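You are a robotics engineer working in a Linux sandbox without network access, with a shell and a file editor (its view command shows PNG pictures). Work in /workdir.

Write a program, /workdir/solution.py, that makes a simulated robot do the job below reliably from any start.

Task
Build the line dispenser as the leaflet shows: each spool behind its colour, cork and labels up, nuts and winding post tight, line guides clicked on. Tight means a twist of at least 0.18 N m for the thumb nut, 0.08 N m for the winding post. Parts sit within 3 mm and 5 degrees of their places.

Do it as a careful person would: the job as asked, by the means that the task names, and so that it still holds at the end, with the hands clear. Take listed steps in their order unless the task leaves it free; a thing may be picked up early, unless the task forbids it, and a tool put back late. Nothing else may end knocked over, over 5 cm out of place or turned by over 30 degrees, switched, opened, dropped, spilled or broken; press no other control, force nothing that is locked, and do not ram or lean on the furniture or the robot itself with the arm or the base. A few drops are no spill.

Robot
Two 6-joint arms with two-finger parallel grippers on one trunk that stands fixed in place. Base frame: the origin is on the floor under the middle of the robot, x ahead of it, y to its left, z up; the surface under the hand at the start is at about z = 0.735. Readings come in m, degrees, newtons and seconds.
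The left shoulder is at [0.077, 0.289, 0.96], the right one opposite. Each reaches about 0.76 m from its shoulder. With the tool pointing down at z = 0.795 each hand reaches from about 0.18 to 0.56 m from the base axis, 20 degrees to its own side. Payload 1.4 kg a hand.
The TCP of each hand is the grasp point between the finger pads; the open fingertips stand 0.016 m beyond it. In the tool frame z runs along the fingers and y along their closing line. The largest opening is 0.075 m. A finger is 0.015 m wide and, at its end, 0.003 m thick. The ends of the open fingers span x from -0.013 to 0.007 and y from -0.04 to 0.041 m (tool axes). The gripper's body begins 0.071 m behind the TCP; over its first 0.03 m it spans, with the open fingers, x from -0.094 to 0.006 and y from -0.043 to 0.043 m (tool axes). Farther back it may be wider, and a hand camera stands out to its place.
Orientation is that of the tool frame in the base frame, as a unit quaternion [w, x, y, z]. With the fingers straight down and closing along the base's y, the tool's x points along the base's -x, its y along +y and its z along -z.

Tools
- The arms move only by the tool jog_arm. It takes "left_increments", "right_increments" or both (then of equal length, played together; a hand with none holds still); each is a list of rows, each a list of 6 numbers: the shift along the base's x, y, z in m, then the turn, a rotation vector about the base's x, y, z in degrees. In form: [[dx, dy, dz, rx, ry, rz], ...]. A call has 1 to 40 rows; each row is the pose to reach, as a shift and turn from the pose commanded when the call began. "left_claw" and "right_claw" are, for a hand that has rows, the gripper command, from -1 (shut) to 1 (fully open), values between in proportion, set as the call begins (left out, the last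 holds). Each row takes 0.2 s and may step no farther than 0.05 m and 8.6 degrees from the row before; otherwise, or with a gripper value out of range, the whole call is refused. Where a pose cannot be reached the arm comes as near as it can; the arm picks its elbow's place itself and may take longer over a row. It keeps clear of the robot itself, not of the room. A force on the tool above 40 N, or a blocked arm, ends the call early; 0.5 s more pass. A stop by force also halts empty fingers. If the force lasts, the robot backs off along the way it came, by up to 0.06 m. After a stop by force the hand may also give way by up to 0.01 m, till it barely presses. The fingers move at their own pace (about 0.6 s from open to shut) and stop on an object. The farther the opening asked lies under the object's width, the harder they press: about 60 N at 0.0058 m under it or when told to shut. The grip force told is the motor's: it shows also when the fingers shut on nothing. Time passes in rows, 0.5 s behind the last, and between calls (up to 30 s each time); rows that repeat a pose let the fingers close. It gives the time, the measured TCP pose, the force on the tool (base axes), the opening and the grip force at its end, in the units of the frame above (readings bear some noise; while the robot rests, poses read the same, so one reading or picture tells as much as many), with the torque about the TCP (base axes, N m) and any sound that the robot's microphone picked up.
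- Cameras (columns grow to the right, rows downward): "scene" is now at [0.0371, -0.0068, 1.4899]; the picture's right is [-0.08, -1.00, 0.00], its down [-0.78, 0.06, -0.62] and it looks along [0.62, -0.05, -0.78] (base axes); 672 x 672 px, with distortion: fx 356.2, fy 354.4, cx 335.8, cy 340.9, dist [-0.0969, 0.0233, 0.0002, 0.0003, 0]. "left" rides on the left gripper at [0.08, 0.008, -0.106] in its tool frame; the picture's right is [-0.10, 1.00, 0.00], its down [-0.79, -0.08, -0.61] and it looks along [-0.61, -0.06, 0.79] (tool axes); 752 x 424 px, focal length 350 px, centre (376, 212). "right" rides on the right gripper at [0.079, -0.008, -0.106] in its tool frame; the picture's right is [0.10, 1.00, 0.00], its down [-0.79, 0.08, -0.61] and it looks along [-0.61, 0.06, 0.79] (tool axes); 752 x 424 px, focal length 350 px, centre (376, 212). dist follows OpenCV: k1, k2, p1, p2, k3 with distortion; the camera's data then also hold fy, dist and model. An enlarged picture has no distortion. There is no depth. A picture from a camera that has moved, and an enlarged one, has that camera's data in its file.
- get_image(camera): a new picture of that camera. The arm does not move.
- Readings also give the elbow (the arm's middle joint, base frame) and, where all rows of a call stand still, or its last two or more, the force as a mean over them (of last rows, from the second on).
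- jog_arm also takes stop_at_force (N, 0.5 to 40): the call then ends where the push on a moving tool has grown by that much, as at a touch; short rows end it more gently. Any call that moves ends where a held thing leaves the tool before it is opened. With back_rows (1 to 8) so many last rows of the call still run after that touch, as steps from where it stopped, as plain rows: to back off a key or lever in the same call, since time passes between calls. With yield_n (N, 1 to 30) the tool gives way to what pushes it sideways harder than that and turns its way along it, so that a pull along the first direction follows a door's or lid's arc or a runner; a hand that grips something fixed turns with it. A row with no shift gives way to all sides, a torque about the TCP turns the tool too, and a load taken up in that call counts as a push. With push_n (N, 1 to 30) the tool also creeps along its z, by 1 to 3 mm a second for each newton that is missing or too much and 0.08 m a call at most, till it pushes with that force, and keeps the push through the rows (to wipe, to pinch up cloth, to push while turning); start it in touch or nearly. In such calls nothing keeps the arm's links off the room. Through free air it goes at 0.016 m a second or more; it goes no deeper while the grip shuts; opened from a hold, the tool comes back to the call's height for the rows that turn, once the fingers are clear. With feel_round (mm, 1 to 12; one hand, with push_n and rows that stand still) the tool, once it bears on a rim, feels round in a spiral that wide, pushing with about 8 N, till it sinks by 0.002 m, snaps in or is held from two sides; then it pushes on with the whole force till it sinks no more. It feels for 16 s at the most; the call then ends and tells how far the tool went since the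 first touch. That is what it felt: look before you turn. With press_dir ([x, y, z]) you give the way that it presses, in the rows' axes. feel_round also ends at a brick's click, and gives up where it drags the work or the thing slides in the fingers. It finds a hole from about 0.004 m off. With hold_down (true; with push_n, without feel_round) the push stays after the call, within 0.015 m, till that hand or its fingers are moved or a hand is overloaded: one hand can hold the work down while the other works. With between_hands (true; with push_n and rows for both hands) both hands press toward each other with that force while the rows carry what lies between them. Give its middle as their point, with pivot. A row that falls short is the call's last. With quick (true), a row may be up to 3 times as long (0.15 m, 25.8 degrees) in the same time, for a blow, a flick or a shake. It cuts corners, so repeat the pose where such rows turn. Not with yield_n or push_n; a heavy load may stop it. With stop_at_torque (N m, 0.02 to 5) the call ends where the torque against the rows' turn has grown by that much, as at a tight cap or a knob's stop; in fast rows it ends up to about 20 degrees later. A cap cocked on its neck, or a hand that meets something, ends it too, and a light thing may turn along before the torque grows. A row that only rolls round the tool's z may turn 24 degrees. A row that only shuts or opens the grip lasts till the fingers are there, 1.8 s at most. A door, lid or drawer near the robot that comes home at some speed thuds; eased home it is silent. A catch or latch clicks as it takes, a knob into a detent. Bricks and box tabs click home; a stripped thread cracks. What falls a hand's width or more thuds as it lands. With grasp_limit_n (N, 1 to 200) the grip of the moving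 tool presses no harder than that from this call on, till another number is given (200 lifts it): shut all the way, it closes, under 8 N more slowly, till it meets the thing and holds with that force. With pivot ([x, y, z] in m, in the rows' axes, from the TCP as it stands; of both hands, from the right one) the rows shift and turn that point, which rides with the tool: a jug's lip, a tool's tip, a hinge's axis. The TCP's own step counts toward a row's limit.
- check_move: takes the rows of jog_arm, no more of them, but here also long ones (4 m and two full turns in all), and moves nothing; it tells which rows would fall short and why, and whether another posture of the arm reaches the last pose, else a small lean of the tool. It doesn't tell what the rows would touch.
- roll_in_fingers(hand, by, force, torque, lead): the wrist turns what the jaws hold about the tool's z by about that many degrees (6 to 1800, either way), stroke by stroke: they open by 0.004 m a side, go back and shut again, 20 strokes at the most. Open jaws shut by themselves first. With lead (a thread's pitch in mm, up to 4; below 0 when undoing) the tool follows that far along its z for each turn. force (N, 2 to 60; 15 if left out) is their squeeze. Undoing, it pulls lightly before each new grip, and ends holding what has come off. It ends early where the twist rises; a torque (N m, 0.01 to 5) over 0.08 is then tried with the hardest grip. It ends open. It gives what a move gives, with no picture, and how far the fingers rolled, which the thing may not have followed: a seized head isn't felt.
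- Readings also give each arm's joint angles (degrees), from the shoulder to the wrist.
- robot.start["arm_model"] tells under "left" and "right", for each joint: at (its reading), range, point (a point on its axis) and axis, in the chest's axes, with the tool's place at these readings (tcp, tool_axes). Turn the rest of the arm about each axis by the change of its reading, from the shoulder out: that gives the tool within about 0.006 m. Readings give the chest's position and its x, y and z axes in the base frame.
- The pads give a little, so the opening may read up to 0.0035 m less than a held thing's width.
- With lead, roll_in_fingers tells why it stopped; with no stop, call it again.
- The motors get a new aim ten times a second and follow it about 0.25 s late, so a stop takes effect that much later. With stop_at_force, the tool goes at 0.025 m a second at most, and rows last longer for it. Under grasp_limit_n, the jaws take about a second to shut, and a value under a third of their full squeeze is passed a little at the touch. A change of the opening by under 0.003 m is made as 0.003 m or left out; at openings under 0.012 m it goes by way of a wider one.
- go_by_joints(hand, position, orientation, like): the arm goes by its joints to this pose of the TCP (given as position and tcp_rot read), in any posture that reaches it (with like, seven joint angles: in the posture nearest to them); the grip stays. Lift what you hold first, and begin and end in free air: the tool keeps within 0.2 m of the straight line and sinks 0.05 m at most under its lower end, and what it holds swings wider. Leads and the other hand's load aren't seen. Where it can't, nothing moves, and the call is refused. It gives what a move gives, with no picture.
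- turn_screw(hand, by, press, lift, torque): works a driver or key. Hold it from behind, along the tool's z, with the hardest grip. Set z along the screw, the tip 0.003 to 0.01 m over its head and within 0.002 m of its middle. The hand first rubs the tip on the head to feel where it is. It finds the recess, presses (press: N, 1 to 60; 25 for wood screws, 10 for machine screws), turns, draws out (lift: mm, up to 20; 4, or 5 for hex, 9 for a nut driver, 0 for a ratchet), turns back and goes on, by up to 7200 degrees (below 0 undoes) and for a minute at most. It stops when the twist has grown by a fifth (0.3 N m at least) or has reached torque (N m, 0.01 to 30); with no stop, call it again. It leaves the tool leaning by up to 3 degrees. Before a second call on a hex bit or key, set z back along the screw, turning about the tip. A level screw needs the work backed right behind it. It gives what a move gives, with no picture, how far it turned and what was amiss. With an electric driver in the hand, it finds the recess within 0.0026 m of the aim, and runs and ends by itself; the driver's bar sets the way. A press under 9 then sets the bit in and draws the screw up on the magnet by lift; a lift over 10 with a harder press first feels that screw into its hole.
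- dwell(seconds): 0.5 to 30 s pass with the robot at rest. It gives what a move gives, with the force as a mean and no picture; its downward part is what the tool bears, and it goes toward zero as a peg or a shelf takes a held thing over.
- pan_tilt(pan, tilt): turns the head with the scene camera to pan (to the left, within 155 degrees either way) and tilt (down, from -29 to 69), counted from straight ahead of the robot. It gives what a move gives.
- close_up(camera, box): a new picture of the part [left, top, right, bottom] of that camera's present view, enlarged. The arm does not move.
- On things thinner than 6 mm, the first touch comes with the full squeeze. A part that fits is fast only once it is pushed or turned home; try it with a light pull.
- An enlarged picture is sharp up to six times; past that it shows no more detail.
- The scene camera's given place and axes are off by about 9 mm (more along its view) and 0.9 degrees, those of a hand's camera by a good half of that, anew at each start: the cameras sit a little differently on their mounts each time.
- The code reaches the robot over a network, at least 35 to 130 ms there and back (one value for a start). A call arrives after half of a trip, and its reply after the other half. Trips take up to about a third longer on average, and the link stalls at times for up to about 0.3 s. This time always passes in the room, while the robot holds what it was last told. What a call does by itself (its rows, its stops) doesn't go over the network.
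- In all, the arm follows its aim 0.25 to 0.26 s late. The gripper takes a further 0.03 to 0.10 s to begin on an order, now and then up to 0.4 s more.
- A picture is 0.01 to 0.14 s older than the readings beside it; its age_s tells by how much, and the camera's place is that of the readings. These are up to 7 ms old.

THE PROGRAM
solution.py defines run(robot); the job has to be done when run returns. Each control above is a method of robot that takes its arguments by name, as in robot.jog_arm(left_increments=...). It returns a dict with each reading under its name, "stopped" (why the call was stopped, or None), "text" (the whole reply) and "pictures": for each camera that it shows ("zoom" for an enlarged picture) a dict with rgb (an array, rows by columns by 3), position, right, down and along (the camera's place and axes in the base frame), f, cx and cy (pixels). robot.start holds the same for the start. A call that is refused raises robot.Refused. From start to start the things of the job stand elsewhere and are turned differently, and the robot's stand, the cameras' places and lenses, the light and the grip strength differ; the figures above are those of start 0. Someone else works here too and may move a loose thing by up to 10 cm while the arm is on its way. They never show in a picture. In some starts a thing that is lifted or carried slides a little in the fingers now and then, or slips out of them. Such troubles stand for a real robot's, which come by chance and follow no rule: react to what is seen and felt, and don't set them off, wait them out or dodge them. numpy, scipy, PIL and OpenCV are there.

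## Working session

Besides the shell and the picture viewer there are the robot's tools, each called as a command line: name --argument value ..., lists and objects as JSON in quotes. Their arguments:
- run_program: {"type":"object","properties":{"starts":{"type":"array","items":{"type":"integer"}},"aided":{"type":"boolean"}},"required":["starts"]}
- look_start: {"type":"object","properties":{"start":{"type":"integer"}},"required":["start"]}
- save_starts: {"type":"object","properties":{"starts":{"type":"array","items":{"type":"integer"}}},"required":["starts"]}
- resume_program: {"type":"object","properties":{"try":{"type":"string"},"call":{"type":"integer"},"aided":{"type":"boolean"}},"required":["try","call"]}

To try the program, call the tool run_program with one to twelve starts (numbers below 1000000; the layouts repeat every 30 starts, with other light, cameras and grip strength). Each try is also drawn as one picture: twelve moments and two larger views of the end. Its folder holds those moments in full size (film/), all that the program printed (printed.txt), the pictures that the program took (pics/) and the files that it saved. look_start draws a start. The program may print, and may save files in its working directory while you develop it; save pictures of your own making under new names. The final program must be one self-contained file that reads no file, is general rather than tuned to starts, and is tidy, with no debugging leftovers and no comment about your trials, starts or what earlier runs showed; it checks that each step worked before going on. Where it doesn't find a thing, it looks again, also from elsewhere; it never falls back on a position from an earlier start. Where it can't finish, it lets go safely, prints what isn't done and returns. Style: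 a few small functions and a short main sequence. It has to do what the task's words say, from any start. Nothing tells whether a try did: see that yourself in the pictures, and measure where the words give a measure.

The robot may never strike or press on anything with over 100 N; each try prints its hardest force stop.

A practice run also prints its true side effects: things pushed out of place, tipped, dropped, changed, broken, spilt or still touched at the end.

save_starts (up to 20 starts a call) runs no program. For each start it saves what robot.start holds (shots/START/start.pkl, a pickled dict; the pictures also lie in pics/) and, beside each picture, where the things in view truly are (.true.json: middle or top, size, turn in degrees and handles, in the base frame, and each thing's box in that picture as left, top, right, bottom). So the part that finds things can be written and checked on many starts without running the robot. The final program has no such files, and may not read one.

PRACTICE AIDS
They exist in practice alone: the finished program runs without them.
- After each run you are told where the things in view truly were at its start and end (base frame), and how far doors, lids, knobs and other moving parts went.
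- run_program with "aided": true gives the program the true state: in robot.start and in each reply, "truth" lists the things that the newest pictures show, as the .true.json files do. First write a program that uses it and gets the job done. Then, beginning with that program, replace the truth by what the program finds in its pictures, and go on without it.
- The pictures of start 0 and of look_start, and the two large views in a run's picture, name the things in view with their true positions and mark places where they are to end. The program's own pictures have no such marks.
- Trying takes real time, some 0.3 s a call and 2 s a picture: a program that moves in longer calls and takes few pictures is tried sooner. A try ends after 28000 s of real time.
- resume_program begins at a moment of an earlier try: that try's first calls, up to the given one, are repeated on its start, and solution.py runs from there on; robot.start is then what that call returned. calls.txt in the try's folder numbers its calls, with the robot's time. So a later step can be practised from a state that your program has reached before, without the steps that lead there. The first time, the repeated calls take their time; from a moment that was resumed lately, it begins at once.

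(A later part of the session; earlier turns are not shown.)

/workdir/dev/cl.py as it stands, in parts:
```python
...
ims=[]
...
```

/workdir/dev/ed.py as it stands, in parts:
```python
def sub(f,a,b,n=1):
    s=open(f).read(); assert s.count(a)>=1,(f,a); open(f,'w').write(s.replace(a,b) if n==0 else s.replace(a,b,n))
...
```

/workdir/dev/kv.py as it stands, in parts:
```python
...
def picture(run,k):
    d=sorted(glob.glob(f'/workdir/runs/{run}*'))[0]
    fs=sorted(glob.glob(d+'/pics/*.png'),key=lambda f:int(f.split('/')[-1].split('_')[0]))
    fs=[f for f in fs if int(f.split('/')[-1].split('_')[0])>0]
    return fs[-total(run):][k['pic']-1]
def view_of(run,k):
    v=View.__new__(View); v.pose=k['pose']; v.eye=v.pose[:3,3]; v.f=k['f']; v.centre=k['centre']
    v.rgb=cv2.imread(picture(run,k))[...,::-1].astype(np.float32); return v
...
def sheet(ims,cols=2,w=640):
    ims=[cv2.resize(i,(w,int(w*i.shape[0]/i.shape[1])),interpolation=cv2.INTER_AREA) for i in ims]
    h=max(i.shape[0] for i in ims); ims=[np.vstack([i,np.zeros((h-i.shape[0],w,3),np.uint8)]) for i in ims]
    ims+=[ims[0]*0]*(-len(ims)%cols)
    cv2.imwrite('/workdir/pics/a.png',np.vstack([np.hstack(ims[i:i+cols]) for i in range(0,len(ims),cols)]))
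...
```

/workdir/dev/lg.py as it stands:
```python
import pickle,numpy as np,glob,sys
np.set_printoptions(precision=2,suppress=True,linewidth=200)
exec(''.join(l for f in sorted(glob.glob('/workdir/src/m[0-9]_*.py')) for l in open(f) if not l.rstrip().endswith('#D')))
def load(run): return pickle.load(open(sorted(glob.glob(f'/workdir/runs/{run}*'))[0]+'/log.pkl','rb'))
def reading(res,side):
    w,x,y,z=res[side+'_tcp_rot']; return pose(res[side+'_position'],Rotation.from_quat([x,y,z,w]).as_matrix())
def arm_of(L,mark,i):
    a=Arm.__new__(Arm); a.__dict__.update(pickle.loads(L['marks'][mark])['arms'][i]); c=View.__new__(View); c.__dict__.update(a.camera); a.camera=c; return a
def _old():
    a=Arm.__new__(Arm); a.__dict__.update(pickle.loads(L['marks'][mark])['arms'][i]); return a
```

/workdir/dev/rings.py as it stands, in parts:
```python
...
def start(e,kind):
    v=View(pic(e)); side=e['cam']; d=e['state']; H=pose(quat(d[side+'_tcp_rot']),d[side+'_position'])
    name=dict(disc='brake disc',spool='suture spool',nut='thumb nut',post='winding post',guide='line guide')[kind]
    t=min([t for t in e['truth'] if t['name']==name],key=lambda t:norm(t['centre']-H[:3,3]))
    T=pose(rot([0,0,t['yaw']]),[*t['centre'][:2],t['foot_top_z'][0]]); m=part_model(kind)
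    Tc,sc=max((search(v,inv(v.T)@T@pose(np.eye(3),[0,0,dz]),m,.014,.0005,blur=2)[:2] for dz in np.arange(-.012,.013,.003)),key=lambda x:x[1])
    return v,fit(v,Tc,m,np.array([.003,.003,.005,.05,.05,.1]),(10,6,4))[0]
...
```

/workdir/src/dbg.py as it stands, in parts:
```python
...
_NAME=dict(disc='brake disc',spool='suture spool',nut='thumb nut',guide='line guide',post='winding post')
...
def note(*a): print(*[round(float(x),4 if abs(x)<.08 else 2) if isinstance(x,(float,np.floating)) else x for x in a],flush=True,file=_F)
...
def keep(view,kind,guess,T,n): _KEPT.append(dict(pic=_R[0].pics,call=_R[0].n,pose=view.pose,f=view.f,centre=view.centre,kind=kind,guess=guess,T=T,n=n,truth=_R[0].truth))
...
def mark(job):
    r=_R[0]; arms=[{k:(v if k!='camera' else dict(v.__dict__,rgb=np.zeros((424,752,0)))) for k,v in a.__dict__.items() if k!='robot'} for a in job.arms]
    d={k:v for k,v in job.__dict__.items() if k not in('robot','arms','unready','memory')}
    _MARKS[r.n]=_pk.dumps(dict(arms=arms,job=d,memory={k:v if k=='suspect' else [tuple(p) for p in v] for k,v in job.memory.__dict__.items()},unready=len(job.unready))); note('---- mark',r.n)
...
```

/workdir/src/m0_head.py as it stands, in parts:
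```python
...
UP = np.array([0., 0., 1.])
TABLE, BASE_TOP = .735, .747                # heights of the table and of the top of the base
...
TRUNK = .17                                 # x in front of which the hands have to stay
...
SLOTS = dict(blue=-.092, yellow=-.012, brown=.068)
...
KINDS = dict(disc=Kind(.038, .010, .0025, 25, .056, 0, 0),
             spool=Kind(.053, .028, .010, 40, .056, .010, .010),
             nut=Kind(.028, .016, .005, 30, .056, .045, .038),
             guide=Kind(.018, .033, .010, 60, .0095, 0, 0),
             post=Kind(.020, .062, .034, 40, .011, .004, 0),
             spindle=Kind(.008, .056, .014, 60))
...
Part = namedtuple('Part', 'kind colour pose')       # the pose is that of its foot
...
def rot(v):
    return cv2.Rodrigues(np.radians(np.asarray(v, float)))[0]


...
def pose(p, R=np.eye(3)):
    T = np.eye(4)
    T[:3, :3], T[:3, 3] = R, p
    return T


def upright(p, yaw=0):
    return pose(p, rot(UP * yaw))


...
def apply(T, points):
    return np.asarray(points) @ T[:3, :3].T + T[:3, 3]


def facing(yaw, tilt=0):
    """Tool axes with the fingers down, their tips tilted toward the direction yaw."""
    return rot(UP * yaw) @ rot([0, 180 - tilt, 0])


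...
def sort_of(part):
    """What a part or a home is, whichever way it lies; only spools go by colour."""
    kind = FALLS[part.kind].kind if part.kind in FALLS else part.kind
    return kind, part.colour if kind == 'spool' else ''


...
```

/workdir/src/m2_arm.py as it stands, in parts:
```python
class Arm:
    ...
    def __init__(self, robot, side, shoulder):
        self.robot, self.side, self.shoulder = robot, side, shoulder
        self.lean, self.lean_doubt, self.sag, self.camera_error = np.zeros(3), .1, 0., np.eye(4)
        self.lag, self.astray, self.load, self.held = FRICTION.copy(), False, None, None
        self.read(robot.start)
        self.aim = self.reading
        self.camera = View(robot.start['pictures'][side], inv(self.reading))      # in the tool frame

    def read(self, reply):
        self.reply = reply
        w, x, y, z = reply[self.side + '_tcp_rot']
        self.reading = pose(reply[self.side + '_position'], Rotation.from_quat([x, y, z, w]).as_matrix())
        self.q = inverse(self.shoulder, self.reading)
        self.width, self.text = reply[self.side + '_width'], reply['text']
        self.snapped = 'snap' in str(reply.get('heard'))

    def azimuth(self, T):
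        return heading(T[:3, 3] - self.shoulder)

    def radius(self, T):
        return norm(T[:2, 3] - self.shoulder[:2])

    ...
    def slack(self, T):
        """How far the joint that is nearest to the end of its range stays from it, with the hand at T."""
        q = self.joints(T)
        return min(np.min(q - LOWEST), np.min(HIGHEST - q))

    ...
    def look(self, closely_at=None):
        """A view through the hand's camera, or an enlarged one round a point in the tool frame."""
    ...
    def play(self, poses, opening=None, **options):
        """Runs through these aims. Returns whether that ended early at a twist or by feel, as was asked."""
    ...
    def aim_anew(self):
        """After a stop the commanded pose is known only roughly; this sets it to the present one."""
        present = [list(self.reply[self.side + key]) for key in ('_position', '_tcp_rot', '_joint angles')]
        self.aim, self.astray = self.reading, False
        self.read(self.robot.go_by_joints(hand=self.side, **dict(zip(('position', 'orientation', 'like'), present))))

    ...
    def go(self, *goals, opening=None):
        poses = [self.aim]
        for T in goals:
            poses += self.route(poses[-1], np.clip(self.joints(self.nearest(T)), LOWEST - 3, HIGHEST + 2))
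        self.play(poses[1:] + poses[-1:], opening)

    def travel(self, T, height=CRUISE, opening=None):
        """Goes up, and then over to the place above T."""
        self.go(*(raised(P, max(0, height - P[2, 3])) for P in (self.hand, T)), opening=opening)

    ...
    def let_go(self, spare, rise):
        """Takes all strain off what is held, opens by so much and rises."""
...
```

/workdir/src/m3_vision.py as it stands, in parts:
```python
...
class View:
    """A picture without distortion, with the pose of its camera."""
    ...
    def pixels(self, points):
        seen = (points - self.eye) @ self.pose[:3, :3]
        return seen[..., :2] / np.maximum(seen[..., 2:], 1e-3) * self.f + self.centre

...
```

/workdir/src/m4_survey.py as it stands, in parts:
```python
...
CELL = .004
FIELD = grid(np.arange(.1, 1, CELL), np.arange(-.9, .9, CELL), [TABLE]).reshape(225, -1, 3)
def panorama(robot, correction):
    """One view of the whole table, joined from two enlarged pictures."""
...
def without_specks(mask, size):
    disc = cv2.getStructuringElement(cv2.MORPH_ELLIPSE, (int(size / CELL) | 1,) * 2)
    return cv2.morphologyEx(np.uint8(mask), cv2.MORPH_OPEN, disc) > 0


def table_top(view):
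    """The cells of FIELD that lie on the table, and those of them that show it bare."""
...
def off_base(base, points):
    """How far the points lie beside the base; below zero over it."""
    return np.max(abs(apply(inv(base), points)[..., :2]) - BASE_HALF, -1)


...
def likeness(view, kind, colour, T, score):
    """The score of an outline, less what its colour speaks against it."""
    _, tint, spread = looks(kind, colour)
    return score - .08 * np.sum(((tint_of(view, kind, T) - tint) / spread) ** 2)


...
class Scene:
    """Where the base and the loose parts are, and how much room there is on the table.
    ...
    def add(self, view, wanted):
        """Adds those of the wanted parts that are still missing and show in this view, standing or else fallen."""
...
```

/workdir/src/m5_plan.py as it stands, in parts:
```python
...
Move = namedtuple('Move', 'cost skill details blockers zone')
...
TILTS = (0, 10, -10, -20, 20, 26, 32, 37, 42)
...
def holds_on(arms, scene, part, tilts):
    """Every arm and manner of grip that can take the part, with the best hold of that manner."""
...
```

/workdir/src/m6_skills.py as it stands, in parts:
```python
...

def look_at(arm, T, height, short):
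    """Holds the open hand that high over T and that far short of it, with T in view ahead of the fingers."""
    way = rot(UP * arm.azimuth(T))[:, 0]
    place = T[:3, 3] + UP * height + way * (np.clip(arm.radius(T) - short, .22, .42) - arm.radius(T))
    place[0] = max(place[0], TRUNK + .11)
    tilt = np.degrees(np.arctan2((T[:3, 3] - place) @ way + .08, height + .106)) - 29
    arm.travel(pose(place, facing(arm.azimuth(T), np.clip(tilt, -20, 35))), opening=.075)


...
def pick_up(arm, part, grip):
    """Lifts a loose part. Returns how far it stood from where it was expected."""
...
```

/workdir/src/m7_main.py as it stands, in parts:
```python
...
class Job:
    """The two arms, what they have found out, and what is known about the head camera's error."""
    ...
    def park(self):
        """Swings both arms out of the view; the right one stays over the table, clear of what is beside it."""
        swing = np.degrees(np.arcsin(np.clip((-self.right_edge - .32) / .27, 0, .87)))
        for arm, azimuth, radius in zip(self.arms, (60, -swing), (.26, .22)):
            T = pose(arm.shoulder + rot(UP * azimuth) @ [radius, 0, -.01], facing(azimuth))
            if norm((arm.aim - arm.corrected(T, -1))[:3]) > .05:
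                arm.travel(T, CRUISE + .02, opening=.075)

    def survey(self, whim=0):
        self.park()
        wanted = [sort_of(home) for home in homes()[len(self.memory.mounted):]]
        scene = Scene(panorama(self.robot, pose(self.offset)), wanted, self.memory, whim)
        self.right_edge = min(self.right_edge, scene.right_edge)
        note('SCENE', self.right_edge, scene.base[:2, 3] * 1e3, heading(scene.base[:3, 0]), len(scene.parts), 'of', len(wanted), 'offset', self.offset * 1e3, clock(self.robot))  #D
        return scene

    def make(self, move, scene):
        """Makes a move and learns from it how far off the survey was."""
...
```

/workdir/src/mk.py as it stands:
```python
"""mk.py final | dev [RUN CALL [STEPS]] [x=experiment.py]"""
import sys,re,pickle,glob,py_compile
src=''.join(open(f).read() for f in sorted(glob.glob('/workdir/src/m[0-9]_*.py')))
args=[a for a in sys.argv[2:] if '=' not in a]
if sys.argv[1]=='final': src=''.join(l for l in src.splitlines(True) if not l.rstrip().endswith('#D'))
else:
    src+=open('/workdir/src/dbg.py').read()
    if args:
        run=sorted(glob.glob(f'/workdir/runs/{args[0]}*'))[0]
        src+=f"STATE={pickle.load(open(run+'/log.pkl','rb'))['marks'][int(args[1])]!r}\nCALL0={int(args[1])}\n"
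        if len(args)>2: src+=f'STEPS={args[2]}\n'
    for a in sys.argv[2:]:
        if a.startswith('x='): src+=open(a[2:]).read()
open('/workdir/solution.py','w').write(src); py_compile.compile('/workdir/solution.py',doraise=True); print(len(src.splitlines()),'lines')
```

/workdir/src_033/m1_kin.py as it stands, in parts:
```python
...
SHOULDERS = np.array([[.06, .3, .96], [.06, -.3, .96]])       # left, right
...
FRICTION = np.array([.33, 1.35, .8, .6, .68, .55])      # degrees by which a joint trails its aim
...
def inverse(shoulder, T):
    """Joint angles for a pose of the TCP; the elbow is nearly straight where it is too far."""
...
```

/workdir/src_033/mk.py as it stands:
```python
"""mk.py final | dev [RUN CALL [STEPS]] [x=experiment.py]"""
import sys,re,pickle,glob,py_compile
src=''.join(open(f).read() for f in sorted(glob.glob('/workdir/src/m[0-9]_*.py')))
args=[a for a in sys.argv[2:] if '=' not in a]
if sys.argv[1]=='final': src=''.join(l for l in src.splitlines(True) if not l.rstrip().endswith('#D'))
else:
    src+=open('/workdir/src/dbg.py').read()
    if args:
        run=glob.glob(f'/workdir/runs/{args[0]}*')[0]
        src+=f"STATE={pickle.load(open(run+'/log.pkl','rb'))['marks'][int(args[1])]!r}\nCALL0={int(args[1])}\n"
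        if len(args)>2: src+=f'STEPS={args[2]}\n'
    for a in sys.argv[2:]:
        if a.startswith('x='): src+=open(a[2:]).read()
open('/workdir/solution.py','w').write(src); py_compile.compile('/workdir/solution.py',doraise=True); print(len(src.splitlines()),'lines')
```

```bash
cd /workdir; grep -h "EXAMINED" runs/036_start7/notes.txt | head -12 | cut -c1-200; python - <<'E'
exec(open('/workdir/dev/lg.py').read())
L=load('036_start7')
for n,name,kw,res,p in L['log']:
    if 503<=n<=520 and name=='jog_arm': print(n,name,np.array(res['right_position'])*1e3,inverse(SHOULDERS[1],reading(res,'right')),np.array(res['right_joint angles']))
a=arm_of(L,525,1); print(a.lag,FRICTION)
E
```

```text
EXAMINED [('disc', 0.73), ('overturned disc', -3.24), ('disc on its rim', 0.42)] T [0.566, 0.487, 0.74] tilt 0
EXAMINED [('disc', 0.72), ('overturned disc', -3.21), ('disc on its rim', 0.47)] T [0.583, 0.401, 0.74] tilt 0
EXAMINED [('disc', 0.72), ('overturned disc', -3.05)] T [0.766, 0.32, 0.74] tilt 0
EXAMINED [('disc', 0.79), ('overturned disc', -3.16), ('disc on its rim', 0.38)] T [0.664, 0.325, 0.74] tilt 0
EXAMINED [('disc', 0.76), ('overturned disc', -3.0)] T [0.473, 0.368, 0.74] tilt 0
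EXAMINED [('spool', 0.87), ('overturned spool', 0.43)] T [0.507, 0.216, 0.749] tilt 0
EXAMINED [('spool', 0.87), ('overturned spool', 0.45)] T [0.503, 0.196, 0.749] tilt 0
EXAMINED [('nut', 0.86), ('overturned nut', 0.55), ('nut on its rim', 0.55)] T [0.459, -0.022, 0.743] tilt 0
EXAMINED [('nut', 0.72), ('overturned nut', 0.54), ('nut on its rim', 0.57)] T [0.575, -0.254, 0.747] tilt 0
EXAMINED [('nut', 0.36), ('overturned nut', 0.5), ('nut on its rim', 0.54)] T [0.615, -0.197, 0.747] tilt 0
EXAMINED [('nut', 0.11), ('overturned nut', 0.37), ('nut on its rim', 0.37)] T [0.416, -0.396, 0.749] tilt 90
EXAMINED [('nut', 0.09), ('overturned nut', 0.45), ('nut on its rim', 0.39)] T [0.416, -0.396, 0.749] tilt 90
504 jog_arm [359.5  90.  827.6] [ 57.46  56.76  55.31  67.68  -0.42 -87.98] [ 57.5  56.8   0.   55.2  67.8  89.6 -88. ]
506 jog_arm [358.5  91.6 827.6] [ 57.6   57.26  54.35  68.32  -0.61 -87.85] [ 57.6  57.1   0.   54.6  68.1  89.4 -87.9]
508 jog_arm [359.6  90.2 827.5] [ 57.45  57.18  54.53  68.29  -0.47 -88.  ] [ 57.4  57.2   0.   54.5  68.3  89.5 -88. ]
510 jog_arm [360.6  90.6 827.1] [ 57.21  57.31  54.3   68.3   -0.98 -88.35] [ 57.2  57.4   0.   54.1  68.5  89.  -88.4]
512 jog_arm [359.2  89.9 827.4] [ 57.35  57.03  54.78  68.18  -0.83 -87.96] [ 57.4  56.9   0.   54.9  68.1  89.2 -88. ]
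514 jog_arm [358.9  90.1 827.3] [ 57.39  56.98  54.91  68.11  -0.83 -88.17] [ 57.4  56.9   0.   55.1  68.   89.2 -88.2]
516 jog_arm [359.3  90.3 827.3] [ 57.42  57.4   54.14  68.64  -0.66 -88.03] [ 57.4  57.3   0.   54.3  68.5  89.3 -88.1]
518 jog_arm [358.2  85.5 829.2] [ 57.23  57.1   54.3   69.73  -0.64 -88.22] [ 57.2  57.1   0.   54.3  69.7  89.3 -88.2]
520 jog_arm [455.7 -16.1 832.9] [ 40.57  56.84  53.92  68.97  -0.59 -80.45] [ 40.6  56.8   0.   53.9  68.9  89.5 -80.4]
[ 0.5   2.44 -0.8  -0.52  0.83  0.73] [0.33 1.35 0.8  0.6  0.68 0.55]
```

```bash
cd /workdir; cat dev/cl.py; cat > dev/ds.py <<'E'
"""dataset of examine pictures: list of (run, wide, close, truth)"""
exec(open('/workdir/dev/kv.py').read().split("if __name__")[0])
import os
NAME=dict(disc='brake disc',spool='suture spool',nut='thumb nut',guide='line guide',post='winding post')
def dataset(*pats):
    out=[]
    for pat in pats:
      for d in sorted(glob.glob(f'/workdir/runs/{pat}*')):
        run=os.path.basename(d); K=pickle.load(open(d+'/log.pkl','rb'))['kept']
        for a,b in zip(K,K[1:]):
            if a['kind'].startswith('wide'):
                kind,colour=a['kind'][5:].split(':'); sort=sort_of(Part(kind,colour,None))
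                ts=[t for t in b['truth'] or [] if t['name']==NAME[sort[0]]]
                t=min(ts,key=lambda t:norm(np.array(t['centre'])-a['T'][:3,3]),default=None)
                if t and norm(np.array(t['centre'])-a['T'][:3,3])>.05: t=None
                out.append((run,a,b,sort,t))
    return out
E
sed -i 's#def load(run): .*#def load(run): return pickle.load(open(where(run)+"/log.pkl","rb"))\ndef where(run): return f"/workdir/runs/{run}" if glob.glob(f"/workdir/runs/{run}") else sorted(glob.glob(f"/workdir/runs/{run}*"))[0]#' dev/lg.py
sed -i "s#d=sorted(glob.glob(f'/workdir/runs/{run}\*'))\[0\]#d=where(run)#" dev/kv.py
python - <<'E'
exec(open('/workdir/dev/ds.py').read())
D=dataset('036','035'); print(len(D)); seen=set(); ims=[]
for run,a,b,sort,t in D:
    key=(run,sort,t and (tuple(np.round(t['centre'],2)),t['tilt']))
    if key in seen or sort[0]!='nut': continue
    seen.add(key)
    if t and t['tilt']==0 and not (run=='036_start7'): continue
    im=cv2.imread(picture(run,b)); h=im.shape[0]; im=im[h//5:-h//5,h//5:-h//5].copy(); cv2.putText(im,f"{run[4:]} {b['call']} {t and t['tilt']}",(5,25),0,.8,(0,0,255),2); ims.append(im)
print(len(ims),ims[0].shape); sheet(ims,5,300)
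E
```

```text
"""cl.py RUN.. : classification on the pictures of examine"""
exec(open('/workdir/dev/kv.py').read().split("if __name__")[0])
import time
ims=[]
for run in sys.argv[1:]:
    K=load(run)['kept']
    for w,k in zip(K,K[1:]):
        if k['kind'].startswith('close'):
            if w['pic']==k['pic']: w=dict(w,pic=w['pic']-1)
            wide,close=view_of(run,w),view_of(run,k); kind,col=k['kind'][6:].split(':'); sort=sort_of(Part(kind,col,0)); res=[]; t0=time.time()
            for kd in [sort[0]]+[n for n,f in FALLS.items() if f.kind==sort[0]]:
                s0,T=match_part(wide,kd,k['T'],.03,range(0,360,15),.0015)
                try: T=find_part(close,Part(kd,col,T),.004,(0,-.006,.006),[.003,.003,.005,.02,.02,.1],range(-12,13,4))
                except Miss: pass
                res.append((match_part(close,kd,T,0)[0],kd,T,s0))
            res.sort(key=lambda r:-r[0]); _,kd,T,_=res[0]
            print(k['call'],kind,'|',' | '.join(f'{r[1]} {r[0]:.2f} ({r[3]:.2f})' for r in res),tint_of(close,kd,T),round(lettering(close,T),2) if 'spool' in kd else '',round(time.time()-t0,1))
            im=overlay(close,[(kd,T,(0,255,0))]); c=np.int32(np.clip(close.pixels(T[:3,3]),200,np.array(im.shape[1::-1])-200)); im=im[c[1]-200:c[1]+200,c[0]-200:c[0]+200].copy()
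            cv2.putText(im,f"{k['call']} {kd}",(5,25),0,.8,(0,255,255),2); ims.append(im)
sheet(ims,4,380)
125
11 (255, 583, 3)
```

View /workdir/pics/a.png

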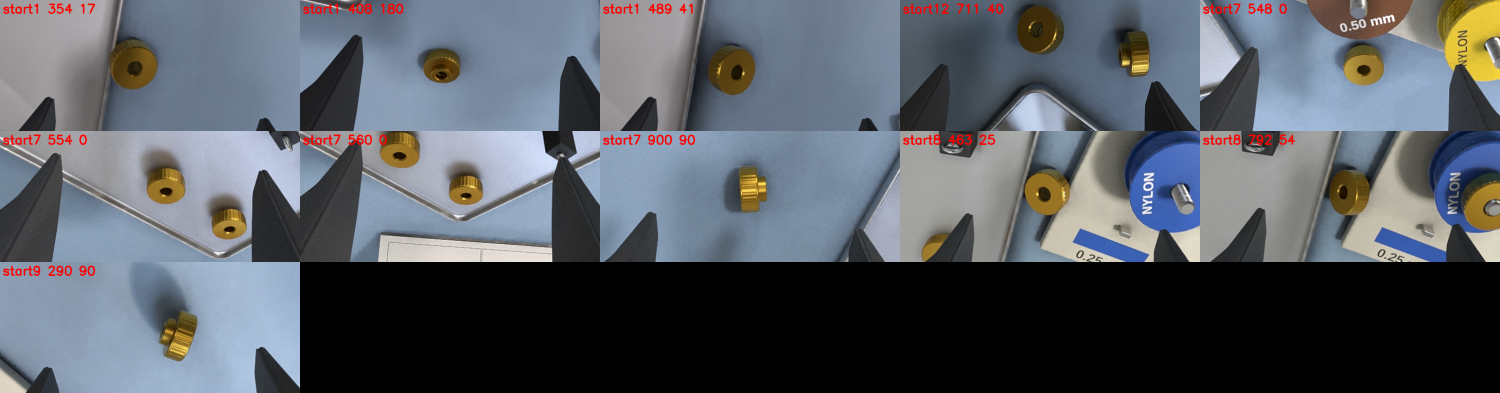

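```bash
cd /workdir/src; cp -r /workdir/src /workdir/src_036; cat /workdir/dev/ed.py; python - <<'E'
exec(open('/workdir/dev/ed.py').read())
sub('m2_arm.py',"""        self.read(robot.start)
        self.aim = self.reading
        self.camera = View(robot.start['pictures'][side], inv(self.reading))      # in the tool frame
""","""        self.read(robot.start)
        self.camera = View(robot.start['pictures'][side], inv(self.reading))      # in the tool frame
        self.aim_anew()
""")
sub('m2_arm.py','''"""After a stop the commanded pose is known only roughly; this sets it to the present one."""''','''"""At first and after a stop the commanded pose is known only roughly; this sets it to the present one."""''')
sub('m6_skills.py','''def look_at(arm, T, height, short):
    """Holds the open hand that high over T and that far short of it, with T in view ahead of the fingers."""
    way = rot(UP * arm.azimuth(T))[:, 0]
    place = T[:3, 3] + UP * height + way * (np.clip(arm.radius(T) - short, .22, .42) - arm.radius(T))
    place[0] = max(place[0], TRUNK + .11)
    tilt = np.degrees(np.arctan2((T[:3, 3] - place) @ way + .08, height + .106)) - 29
    arm.travel(pose(place, facing(arm.azimuth(T), np.clip(tilt, -20, 35))), opening=.075)
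''','''def look_at(arm, T, height, short, turn=0):
    """Holds the open hand that high over T and that far short of it, with T in view ahead of the fingers.

    turn: by how much the camera is to look across the line from the shoulder, where T is near enough for that.
    """
    yaw = arm.azimuth(T) + turn * np.clip((.6 - arm.radius(T)) / .15, 0, 1)
    way = rot(UP * yaw)[:, 0]
    place = pose(T[:3, 3] + UP * height - way * short)
    place = pose(rot(UP * arm.azimuth(place))[:, 0] * (np.clip(arm.radius(place), .22, .42) - arm.radius(place))) @ place
    place[0, 3] = max(place[0, 3], TRUNK + .11)
    tilt = np.degrees(np.arctan2((T - place)[:3, 3] @ way + .08, height + .106)) - 29
    arm.travel(pose(place[:3, 3], facing(yaw, np.clip(tilt, -20, 35))), opening=.075)
''')
E
cat > x4.py <<'E'
def _truths(r,kind): return [t for t in r.truth or [] if t['name']==_NAME[kind]]
def _run(r):
    job=Job(r); rng=np.random.default_rng()
    for arm in job.arms: job.make(Move(0,get_ready,[arm],[],None),job.survey())
    while r.time<1250:
        try:
            mark(job); job.park(); view=panorama(r,pose(job.offset)); before=list(r.truth)
            scene=Scene.__new__(Scene); scene.top,bare=table_top(view); b=[t for t in before if t['name']=='dispenser base'][0]
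            scene.base=upright([*b['centre'][:2],BASE_TOP],b['yaw']); scene.memory=job.memory; scene.whim=1; scene.parts=[]; good=[]
            fixed = without_specks(scene.top & ~bare & (off_base(scene.base, FIELD) > .015), .085)
            scene.clearing = cv2.distanceTransform(np.uint8(scene.top & ~fixed), cv2.DIST_L2, 5) * CELL
            for kind in _NAME:
                for t in _truths(r,kind):
                    z=t['centre'][2]-KINDS[kind].height/2; p=Part(kind,'',upright([*t['centre'][:2],z if not t['tilt'] else TABLE],t['yaw'])); scene.parts.append(p)
                    if t['tilt']<3: good.append(p)
            for i in rng.permutation(len(good)):
                part=good[i]; hs=[(a,h) for a,h in holds_on(job.arms,scene,part,TILTS) if not h.blockers]
                if hs: break
            else: break
            arm,h=min(hs,key=lambda e:e[1].cost); part=part._replace(pose=h.pose)
            if part.kind=='spool':
                part=part._replace(colour=max(SLOTS,key=lambda c:likeness(view,'spool',c,part.pose,1)))
            note('DROPPING',part.kind,part.colour,part.pose[:2,3])
            try:
                pick_up(arm,part,h.grip)
                for _ in range(50):
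                    az=rng.uniform(-40,20)*np.sign(arm.shoulder[1]); p=arm.shoulder+rot(UP*az)@[rng.uniform(.28,.44),0,0]; p[2]=rng.uniform(.835,.86)
                    H=pose(p,facing(az,rng.choice([-35,-25,30,42]))@rot(UP*rng.uniform(-30,30)))
                    if p[0]>.3 and arm.slack(H)>0 and p[1]>job.right_edge+.15: break
                arm.travel(H,.86); arm.go(H); arm.load=None; arm.play([arm.aim]*4,min(.075,arm.width+rng.uniform(.004,.02)))
            except Miss as m:
                note('MISS',m); arm.load=None; arm.let_go(.02,.08)
            job.park(); panorama(r,pose(job.offset))
            new=[t for t in _truths(r,part.kind) if all(norm(np.array(t['centre'])-o['centre'])>.003 for o in before)]
            note('LANDED',[(t['centre'],t['tilt']) for t in new])
            for t in new[:1]:
                T=pose(np.r_[t['centre'][:2],TABLE]+np.r_[rng.normal(0,.005,2),0]); a=min(job.arms,key=lambda a:a.radius(T))
                if a.radius(T)>.8 or T[0,3]<.2 or T[1,3]<job.right_edge: continue
                for turn in ((0,rng.choice([-60,60])) if t['tilt']>3 else (rng.choice([0,-60,60]),)):
                    look_at(a,T,.115,.02,turn)
                    wide,close=a.look(),None; keep(wide,'wide '+part.kind+':'+part.colour,T,T,0)
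                    close=a.look(apply(inv(a.hand)@T,UP*.01)); keep(close,'close '+part.kind+':'+part.colour,T,T,0)
        except Miss as m: note('MISS',m)
E
python mk.py dev x=x4.py
```

```text
def sub(f,a,b,n=1):
    s=open(f).read(); assert s.count(a)>=1,(f,a); open(f,'w').write(s.replace(a,b) if n==0 else s.replace(a,b,n))
def cut(f,a,b,new=''):
    s=open(f).read(); i=s.index(a); j=s.index(b,i) if b else len(s); open(f,'w').write(s[:i]+new+s[j:])
1732 lines
```

run_program --starts '[1,4,7,8,12,14,15,16]' --aided true

```text
start 1: the program ran to its end; ended at 948 s after 620 calls; force stops 0; side effects: none; picture: runs/037_start1/film.png
truly, at the start (base frame, m): dispenser base middle [0.434, 0.145, 0.769], turned -143.0 degrees; brake disc middle [0.375, 0.332, 0.74], turned -3.0 degrees; suture spool middle [0.539, 0.446, 0.749], turned -120.0 degrees; brake disc middle [0.528, 0.329, 0.74], turned 154.0 degrees; brake disc middle [0.45, 0.344, 0.74], turned -145.0 degrees; suture spool middle [0.447, 0.419, 0.749], turned -65.0 degrees; thumb nut middle [0.461, -0.146, 0.747], turned 23.0 degrees; line guide middle [0.378, -0.181, 0.755], turned -59.0 degrees; thumb nut middle [0.488, -0.211, 0.747], turned 23.0 degrees; line guide middle [0.398, -0.229, 0.755], turned -79.0 degrees; thumb nut middle [0.515, -0.276, 0.747], turned 23.0 degrees; line guide middle [0.418, -0.277, 0.755], turned -62.0 degrees; winding post middle [0.442, -0.322, 0.77], turned 23.0 degrees; fittings tray middle [0.444, -0.235, 0.74], turned -67.0 degrees
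truly, at the end (base frame, m): dispenser base middle [0.434, 0.145, 0.769], turned -143.0 degrees; brake disc middle [0.544, 0.449, 0.74], turned -143.0 degrees; suture spool middle [0.494, 0.784, 0.762], turned -95.0 degrees; brake disc middle [0.602, 0.353, 0.74], turned 78.0 degrees; suture spool middle [0.546, 0.455, 0.771], turned -71.0 degrees; brake disc middle [0.548, 0.273, 0.74], turned 146.0 degrees; suture spool middle [0.363, 0.124, 0.765], turned -114.0 degrees; thumb nut middle [0.369, -0.174, 0.75], turned -23.0 degrees; line guide middle [0.506, 0.084, 0.744], turned -37.0 degrees; thumb nut middle [0.467, -0.157, 0.75], turned -38.0 degrees; line guide middle [0.343, -0.213, 0.746], turned -164.0 degrees; thumb nut middle [0.367, -0.355, 0.749], turned 82.0 degrees; line guide middle [0.337, 0.011, 0.742], turned -105.0 degrees; winding post middle [0.303, -0.15, 0.744], turned 136.0 degrees; fittings tray middle [0.444, -0.235, 0.74], turned -67.0 degrees; tissue box middle [0.207, -0.885, 0.886], turned 176.0 degrees

start 4: the program crashed; ended at 756 s after 469 calls; force stops 0; side effects: none; picture: runs/037_start4/film.png
truly, at the start (base frame, m): dispenser base middle [0.419, -0.213, 0.769], turned 168.0 degrees; brake disc middle [0.575, -0.007, 0.74], turned 76.0 degrees; suture spool middle [0.441, 0.031, 0.749], turned -108.0 degrees; brake disc middle [0.662, -0.21, 0.74], turned 61.0 degrees; suture spool middle [0.545, 0.103, 0.749], turned -102.0 degrees; brake disc middle [0.611, 0.223, 0.74], turned -91.0 degrees; suture spool middle [0.43, 0.124, 0.749], turned -51.0 degrees; thumb nut middle [0.478, -0.375, 0.747], turned 5.0 degrees; line guide middle [0.389, -0.383, 0.755], turned -77.0 degrees; thumb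 nut middle [0.485, -0.444, 0.747], turned 5.0 degrees; line guide middle [0.394, -0.435, 0.755], turned -97.0 degrees; thumb nut middle [0.491, -0.514, 0.747], turned 5.0 degrees; line guide middle [0.398, -0.486, 0.755], turned -80.0 degrees; winding post middle [0.408, -0.537, 0.77], turned 5.0 degrees; fittings tray middle [0.436, -0.454, 0.74], turned -85.0 degrees
truly, at the end (base frame, m): 
Traceback (most recent call last):
  File "solution.py", line 1678, in run
    if 'STATE' not in globals(): return _run(r)
                                        ~~~~^^^
  File "solution.py", line 1697, in _run
    scene=Scene.__new__(Scene); scene.top,bare=table_top(view); b=[t for t in before if t['name']=='dispenser base'][0]
                                                                  ~~~~~~~~~~~~~~~~~~~~~~~~~~~~~~~~~~~~~~~~~~~~~~~~~~^^^
IndexError: list index out of range

start 7: the program crashed; ended at 1203 s after 762 calls; force stops 0; side effects: none; picture: runs/037_start7/film.png
truly, at the start (base frame, m): dispenser base middle [0.496, 0.103, 0.769], turned -13.0 degrees; brake disc middle [0.48, 0.446, 0.74], turned -84.0 degrees; suture spool middle [0.54, 0.312, 0.749], turned -136.0 degrees; brake disc middle [0.583, 0.401, 0.74], turned -81.0 degrees; suture spool middle [0.661, 0.31, 0.749], turned -75.0 degrees; brake disc middle [0.766, 0.32, 0.74], turned 57.0 degrees; suture spool middle [0.395, 0.333, 0.749], turned -80.0 degrees; thumb nut middle [0.615, -0.197, 0.747], turned -35.0 degrees; line guide middle [0.541, -0.146, 0.755], turned -117.0 degrees; thumb nut middle [0.575, -0.254, 0.747], turned -35.0 degrees; line guide middle [0.511, -0.188, 0.755], turned -137.0 degrees; thumb nut middle [0.535, -0.312, 0.747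], turned -35.0 degrees; line guide middle [0.481, -0.231, 0.755], turned -120.0 degrees; winding post middle [0.456, -0.276, 0.77], turned -35.0 degrees; fittings tray middle [0.531, -0.23, 0.74], turned -125.0 degrees
truly, at the end (base frame, m): 
Traceback (most recent call last):
  File "solution.py", line 1678, in run
    if 'STATE' not in globals(): return _run(r)
                                        ~~~~^^^
  File "solution.py", line 1697, in _run
    scene=Scene.__new__(Scene); scene.top,bare=table_top(view); b=[t for t in before if t['name']=='dispenser base'][0]
                                                                  ~~~~~~~~~~~~~~~~~~~~~~~~~~~~~~~~~~~~~~~~~~~~~~~~~~^^^
IndexError: list index out of range

start 8: the program ran to its end; ended at 758 s after 511 calls; force stops 0; side effects: none; picture: runs/037_start8/film.png
truly, at the start (base frame, m): dispenser base middle [0.432, 0.21, 0.769], turned 177.0 degrees; brake disc middle [0.604, 0.089, 0.74], turned -38.0 degrees; suture spool middle [0.547, 0.394, 0.749], turned -105.0 degrees; brake disc middle [0.639, 0.279, 0.74], turned -108.0 degrees; suture spool middle [0.743, 0.362, 0.749], turned -72.0 degrees; brake disc middle [0.339, 0.443, 0.74], turned -89.0 degrees; suture spool middle [0.455, 0.449, 0.749], turned -48.0 degrees; thumb nut middle [0.508, -0.057, 0.747], turned 24.0 degrees; line guide middle [0.425, -0.093, 0.755], turned -58.0 degrees; thumb nut middle [0.536, -0.121, 0.747], turned 24.0 degrees; line guide middle [0.446, -0.141, 0.755], turned -78.0 degrees; thumb nut middle [0.564, -0.185, 0.747], turned 24.0 degrees; line guide middle [0.467, -0.188, 0.755], turned -61.0 degrees; winding post middle [0.492, -0.233, 0.77], turned 24.0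 degrees; fittings tray middle [0.492, -0.145, 0.74], turned -66.0 degrees
truly, at the end (base frame, m): dispenser base middle [0.432, 0.21, 0.769], turned 177.0 degrees; brake disc middle [0.452, 0.135, 0.748], turned -22.0 degrees; suture spool middle [0.406, 0.048, 0.749], turned -154.0 degrees; brake disc middle [0.575, 0.456, 0.74], turned -161.0 degrees; suture spool middle [0.743, 0.362, 0.749], turned -72.0 degrees; brake disc middle [0.445, 0.324, 0.74], turned -66.0 degrees; suture spool middle [0.451, 0.363, 0.754], turned -162.0 degrees; thumb nut middle [0.537, 0.33, 0.743], turned 112.0 degrees; line guide middle [0.258, -0.254, 0.751], turned -138.0 degrees; thumb nut middle [0.448, -0.174, 0.747], turned 120.0 degrees; line guide middle [0.298, -0.302, 0.742], turned -79.0 degrees; thumb nut middle [0.408, -0.294, 0.743], turned 168.0 degrees; line guide middle [0.34, -0.134, 0.742], turned -39.0 degrees; winding post middle [0.271, -0.276, 0.744], turned 101.0 degrees; fittings tray middle [0.492, -0.145, 0.74], turned -66.0 degrees

start 12: the program ran to its end; ended at 442 s after 321 calls; force stops 0; side effects: none; picture: runs/037_start12/film.png
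truly, at the start (base frame, m): dispenser base middle [0.373, 0.159, 0.769], turned -160.0 degrees; brake disc middle [0.636, 0.351, 0.74], turned 10.0 degrees; suture spool middle [0.475, 0.421, 0.749], turned -128.0 degrees; brake disc middle [0.586, 0.262, 0.74], turned 119.0 degrees; suture spool middle [0.435, 0.563, 0.749], turned -44.0 degrees; thumb nut middle [0.589, -0.096, 0.747], turned -21.0 degrees; line guide middle [0.505, -0.063, 0.755], turned -103.0 degrees; thumb nut middle [0.564, -0.161, 0.747], turned -21.0 degrees; line guide middle [0.486, -0.112, 0.755], turned -123.0 degrees; thumb nut middle [0.538, -0.226, 0.747], turned -21.0 degrees; line guide middle [0.468, -0.16, 0.755], turned -106.0 degrees; winding post middle [0.454, -0.21, 0.77], turned -21.0 degrees; fittings tray middle [0.515, -0.148, 0.74], turned -111.0 degrees
truly, at the end (base frame, m): dispenser base middle [0.373, 0.159, 0.769], turned -160.0 degrees; brake disc middle [0.636, 0.351, 0.74], turned 10.0 degrees; suture spool middle [0.494, 0.393, 0.755], turned -173.0 degrees; suture spool middle [0.241, 0.38, 0.749], turned -19.0 degrees; brake disc middle [0.711, 0.539, 0.74], turned -72.0 degrees; suture spool middle [0.448, 0.346, 0.762], turned 116.0 degrees; thumb nut middle [0.418, -0.182, 0.747], turned -158.0 degrees; line guide middle [0.393, -0.08, 0.744], turned -73.0 degrees; thumb nut middle [0.393, -0.166, 0.749], turned -116.0 degrees; line guide middle [0.465, -0.133, 0.748], turned 51.0 degrees; thumb nut middle [0.305, -0.164, 0.743], turned -169.0 degrees; line guide middle [0.377, -0.039, 0.742], turned -136.0 degrees; winding post middle [0.324, -0.083, 0.744], turned 112.0 degrees; fittings tray middle [0.516, -0.148, 0.74], turned -111.0 degrees

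start 14: the program ran to its end; ended at 673 s after 447 calls; force stops 0; side effects: disp nut on the floor; picture: runs/037_start14/film.png
truly, at the start (base frame, m): dispenser base middle [0.43, 0.138, 0.769], turned 9.0 degrees; brake disc middle [0.563, 0.319, 0.74], turned 69.0 degrees; suture spool middle [0.473, 0.38, 0.749], turned -177.0 degrees; brake disc middle [0.646, 0.195, 0.74], turned 82.0 degrees; suture spool middle [0.668, 0.539, 0.749], turned -82.0 degrees; brake disc middle [0.416, 0.284, 0.74], turned 96.0 degrees; suture spool middle [0.529, 0.519, 0.749], turned -38.0 degrees; thumb nut middle [0.591, -0.064, 0.747], turned -12.0 degrees; line guide middle [0.503, -0.045, 0.755], turned -94.0 degrees; thumb nut middle [0.577, -0.132, 0.747], turned -12.0 degrees; line guide middle [0.492, -0.096, 0.755], turned -114.0 degrees; thumb nut middle [0.562, -0.201, 0.747], turned -12.0 degrees; line guide middle [0.481, -0.147, 0.755], turned -97.0 degrees; winding post middle [0.476, -0.198, 0.77], turned -12.0 degrees; fittings tray middle [0.527, -0.127, 0.74], turned -102.0 degrees
truly, at the end (base frame, m): dispenser base middle [0.43, 0.138, 0.769], turned 9.0 degrees; brake disc middle [0.19, 1.021, 0.754], turned 115.0 degrees; suture spool middle [0.444, 0.007, 0.757], turned -72.0 degrees; brake disc middle [0.464, 0.067, 0.747], turned 1.0 degrees; suture spool middle [0.668, 0.539, 0.749], turned -82.0 degrees; brake disc middle [0.592, 0.248, 0.74], turned -159.0 degrees; suture spool middle [0.295, 0.223, 0.749], turned 178.0 degrees; thumb nut middle [0.545, -0.188, 0.747], turned -54.0 degrees; line guide middle [0.199, -0.101, 0.742], turned -107.0 degrees; line guide middle [0.472, -0.025, 0.746], turned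 -16.0 degrees; thumb nut middle [0.304, -0.109, 0.743], turned -167.0 degrees; line guide middle [0.356, 0.048, 0.744], turned -139.0 degrees; winding post middle [0.305, -0.23, 0.744], turned -83.0 degrees; fittings tray middle [0.527, -0.127, 0.74], turned -102.0 degrees; tissue box middle [0.207, -0.785, 0.886], turned 176.0 degrees

start 15: the program ran to its end; ended at 993 s after 647 calls; force stops 0; side effects: none; picture: runs/037_start15/film.png
truly, at the start (base frame, m): dispenser base middle [0.476, 0.09, 0.769], turned -94.0 degrees; brake disc middle [0.341, 0.124, 0.74], turned -45.0 degrees; suture spool middle [0.55, 0.37, 0.749], turned -67.0 degrees; brake disc middle [0.665, 0.239, 0.74], turned -94.0 degrees; suture spool middle [0.761, 0.328, 0.749], turned -48.0 degrees; brake disc middle [0.591, -0.013, 0.74], turned -85.0 degrees; suture spool middle [0.457, 0.352, 0.749], turned -74.0 degrees; thumb nut middle [0.528, -0.144, 0.747], turned 14.0 degrees; line guide middle [0.441, -0.166, 0.755], turned -68.0 degrees; thumb nut middle [0.546, -0.212, 0.747], turned 14.0 degrees; line guide middle [0.454, -0.217, 0.755], turned -88.0 degrees; thumb nut middle [0.563, -0.28, 0.747], turned 14.0 degrees; line guide middle [0.467, -0.267, 0.755], turned -71.0 degrees; winding post middle [0.484, -0.315, 0.77], turned 14.0 degrees; fittings tray middle [0.498, -0.229, 0.74], turned -76.0 degrees
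truly, at the end (base frame, m): dispenser base middle [0.476, 0.09, 0.769], turned -94.0 degrees; brake disc middle [0.523, 0.419, 0.74], turned -70.0 degrees; suture spool middle [0.551, 0.286, 0.749], turned 8.0 degrees; brake disc middle [0.362, 0.105, 0.74], turned -102.0 degrees; suture spool middle [0.761, 0.328, 0.749], turned -48.0 degrees; brake disc middle [0.458, -0.139, 0.744], turned 5.0 degrees; suture spool middle [0.428, -0.094, 0.759], turned 63.0 degrees; thumb nut middle [0.335, -0.088, 0.749], turned -31.0 degrees; line guide middle [0.281, -0.302, 0.742], turned -57.0 degrees; thumb nut middle [0.462, -0.098, 0.749], turned -89.0 degrees; line guide middle [0.333, -0.309, 0.742], turned -93.0 degrees; thumb nut middle [0.263, -0.193, 0.743], turned -148.0 degrees; line guide middle [0.554, -0.434, 0.742], turned -19.0 degrees; winding post middle [0.346, -0.017, 0.744], turned -59.0 degrees; fittings tray middle [0.499, -0.229, 0.74], turned -76.0 degrees; tissue box middle [0.207, -0.885, 0.886], turned 176.0 degrees

start 16: the program crashed; ended at 1066 s after 692 calls; force stops 0; side effects: none; picture: runs/037_start16/film.png
truly, at the start (base frame, m): dispenser base middle [0.615, 0.057, 0.769], turned -66.0 degrees; brake disc middle [0.675, 0.477, 0.74], turned 145.0 degrees; suture spool middle [0.588, 0.312, 0.749], turned -136.0 degrees; brake disc middle [0.455, 0.302, 0.74], turned -121.0 degrees; suture spool middle [0.624, 0.407, 0.749], turned -90.0 degrees; brake disc middle [0.443, 0.05, 0.74], turned 145.0 degrees; suture spool middle [0.529, 0.419, 0.749], turned -64.0 degrees; thumb nut middle [0.581, -0.224, 0.747], turned 3.0 degrees; line guide middle [0.491, -0.228, 0.755], turned -79.0 degrees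; thumb nut middle [0.584, -0.293, 0.747], turned 3.0 degrees; line guide middle [0.494, -0.28, 0.755], turned -99.0 degrees; thumb nut middle [0.588, -0.363, 0.747], turned 3.0 degrees; line guide middle [0.496, -0.332, 0.755], turned -82.0 degrees; winding post middle [0.504, -0.383, 0.77], turned 3.0 degrees; fittings tray middle [0.535, -0.301, 0.74], turned -87.0 degrees
truly, at the end (base frame, m): 
Traceback (most recent call last):
  File "solution.py", line 1678, in run
    if 'STATE' not in globals(): return _run(r)
                                        ~~~~^^^
  File "solution.py", line 1697, in _run
    scene=Scene.__new__(Scene); scene.top,bare=table_top(view); b=[t for t in before if t['name']=='dispenser base'][0]
                                                                  ~~~~~~~~~~~~~~~~~~~~~~~~~~~~~~~~~~~~~~~~~~~~~~~~~~^^^
IndexError: list index out of range
```

```bash
cd /workdir; for s in 4 7 16; do tail -12 runs/037_start$s/notes.txt | cut -c1-150; done; grep -h LANDED runs/037*/notes.txt | wc -l; python - <<'E'
import cv2,glob,numpy as np
ims=[]
for s in (4,7,16):
    fs=sorted(glob.glob(f'/workdir/runs/037_start{s}/pics/*.png'),key=lambda f:int(f.split('/')[-1].split('_')[0])); ims.append(cv2.resize(cv2.imread(fs[-1]),(400,400)))
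cv2.imwrite('/workdir/pics/a.png',np.hstack(ims))
E
```

```text
  off [ 4.97  2.64 -4.27] [ 0.07  0.13 -0.26]
disc score 0.37 67 moved [-0.64  0.2  -0.17] [ 0.63 -0.28  0.04]
  off [ 1.01 -0.55 -0.3 ] [0.07 0.02 0.17]
  creep [ 1.01 -0.55 22.2 ]
  creep [-1.47 -1.45 -1.3 ]
  creep [-1.47 -1.45 -1.3 ]
  creep [-1.47 -1.45 -1.3 ]
shut 0.0504 [ 1.56 -1.    0.68]
MISS the disc is not between the fingers
LANDED []
---- mark 467
END t=755.8 call=469 pics=201
nut score 0.79 75 moved [ 0.01  0.14 -0.18] [-0.16 -0.1   0.03]
  off [-2.87 -3.26 -4.24] [ 0.7  -0.03  0.25]
nut score 0.77 68 moved [-0.24 -0.19 -0.28] [-0.26 -0.07  0.02]
  off [-1.13 -3.27 -4.46] [ 0.29 -0.04  0.33]
  creep [-1.13 -3.27 21.54]
  creep [-8.53 -7.17 -5.06]
  creep [-8.03 -8.07 -5.26]
  creep [-8.33 -7.07 -5.06]
shut 0.0269 [2.75 7.36 5.46]
LANDED []
---- mark 760
END t=1202.1 call=762 pics=313
DROPPING disc  [0.46 0.18]
disc score 0.91 95 moved [-0.1   1.16  3.66] [ 0.72 -0.08 -0.07]
disc score 0.77 85 moved [ 0.39 -0.46 -1.04] [-0.12  0.38 -0.04]
  off [-0.9  -0.27 -0.24] [-0.37  0.23 -0.13]
  creep [-0.9  -0.27 22.26]
  creep [-0.71  1.13 -1.04]
  creep [-0.71  1.13 -1.04]
  creep [-0.71  1.13 -1.04]
shut 0.0374 [ 0.84 -0.01  1.34]
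LANDED []
---- mark 690
END t=1065.4 call=692 pics=283
187
```

View /workdir/pics/a.png

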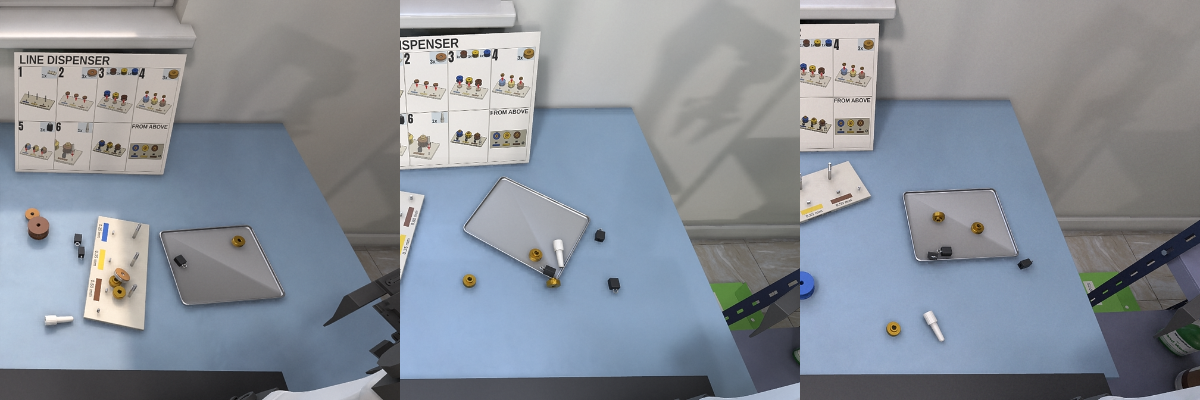

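```bash
cd /workdir; python - <<'E'
exec(open('/workdir/dev/lg.py').read())
for s in (4,7,16):
    L=load(f'037_start{s}'); print(s,[(n,len(res.get('truth') or [])) for n,name,kw,res,p in L['log'] if p][-14:])
exec(open('/workdir/dev/ds.py').read())
D=dataset('037'); print(len(D)); c=Counter((d[3][0],d[4] and int(round(d[4]['tilt']/10)*10)) for d in D)
for k in sorted(c,key=str): print(k,c[k],end='; ')
E
```

```text
4 [(441, 15), (442, 14), (443, 15), (445, 16), (448, 15), (450, 15), (452, 15), (454, 15), (456, 15), (458, 15), (466, 0), (467, 0), (468, 0), (469, 0)]
7 [(732, 15), (733, 15), (735, 15), (736, 15), (738, 14), (739, 14), (741, 16), (744, 16), (746, 16), (748, 16), (759, 0), (760, 0), (761, 0), (762, 0)]
16 [(659, 15), (661, 15), (669, 14), (670, 14), (672, 15), (673, 15), (675, 14), (676, 14), (678, 15), (681, 15), (689, 0), (690, 0), (691, 0), (692, 0)]
261
('disc', 0) 41; ('disc', 150) 2; ('disc', 180) 22; ('disc', 30) 4; ('disc', 70) 2; ('guide', 0) 6; ('guide', 40) 2; ('guide', 80) 2; ('guide', 90) 36; ('nut', 0) 24; ('nut', 160) 2; ('nut', 180) 26; ('nut', 40) 6; ('nut', 90) 6; ('nut', None) 2; ('post', 100) 16; ('spool', 0) 24; ('spool', 10) 2; ('spool', 160) 2; ('spool', 170) 2; ('spool', 180) 22; ('spool', 20) 2; ('spool', 30) 2; ('spool', 90) 6; 
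```

```bash
cd /workdir; python - <<'E'
exec(open('/workdir/dev/ds.py').read())
D=dataset('037'); ims=[]; c=Counter()
for i,(run,a,b,sort,t) in enumerate(D):
    if not t or t['tilt']<4 or sort[0]=='nut': continue
    key=(sort[0],round(t['tilt']/20)); c[key]+=1
    if c[key] not in ((1,4,7,10,13,16) if sort[0] in('guide',) else (1,5,9) if sort[0]=='post' else (1,) if t['tilt']<175 else (1,5,9)): continue
    v=view_of(run,b); im=v.rgb[...,::-1].astype(np.uint8); x,y=np.int32(np.clip(v.pixels(np.array(t['centre'])),150,np.array(im.shape[1::-1])-150))
    im=im[y-150:y+150,x-150:x+150].copy(); cv2.putText(im,f"{i} {t['tilt']}",(5,25),0,.8,(0,0,255),2); ims.append((sort[0],im))
print(len(ims),v.f,v.rgb.shape); sheet([i for k,i in sorted(ims,key=lambda e:e[0])],7,220)
E
```

```text
23 741.5 (424, 752, 3)
```

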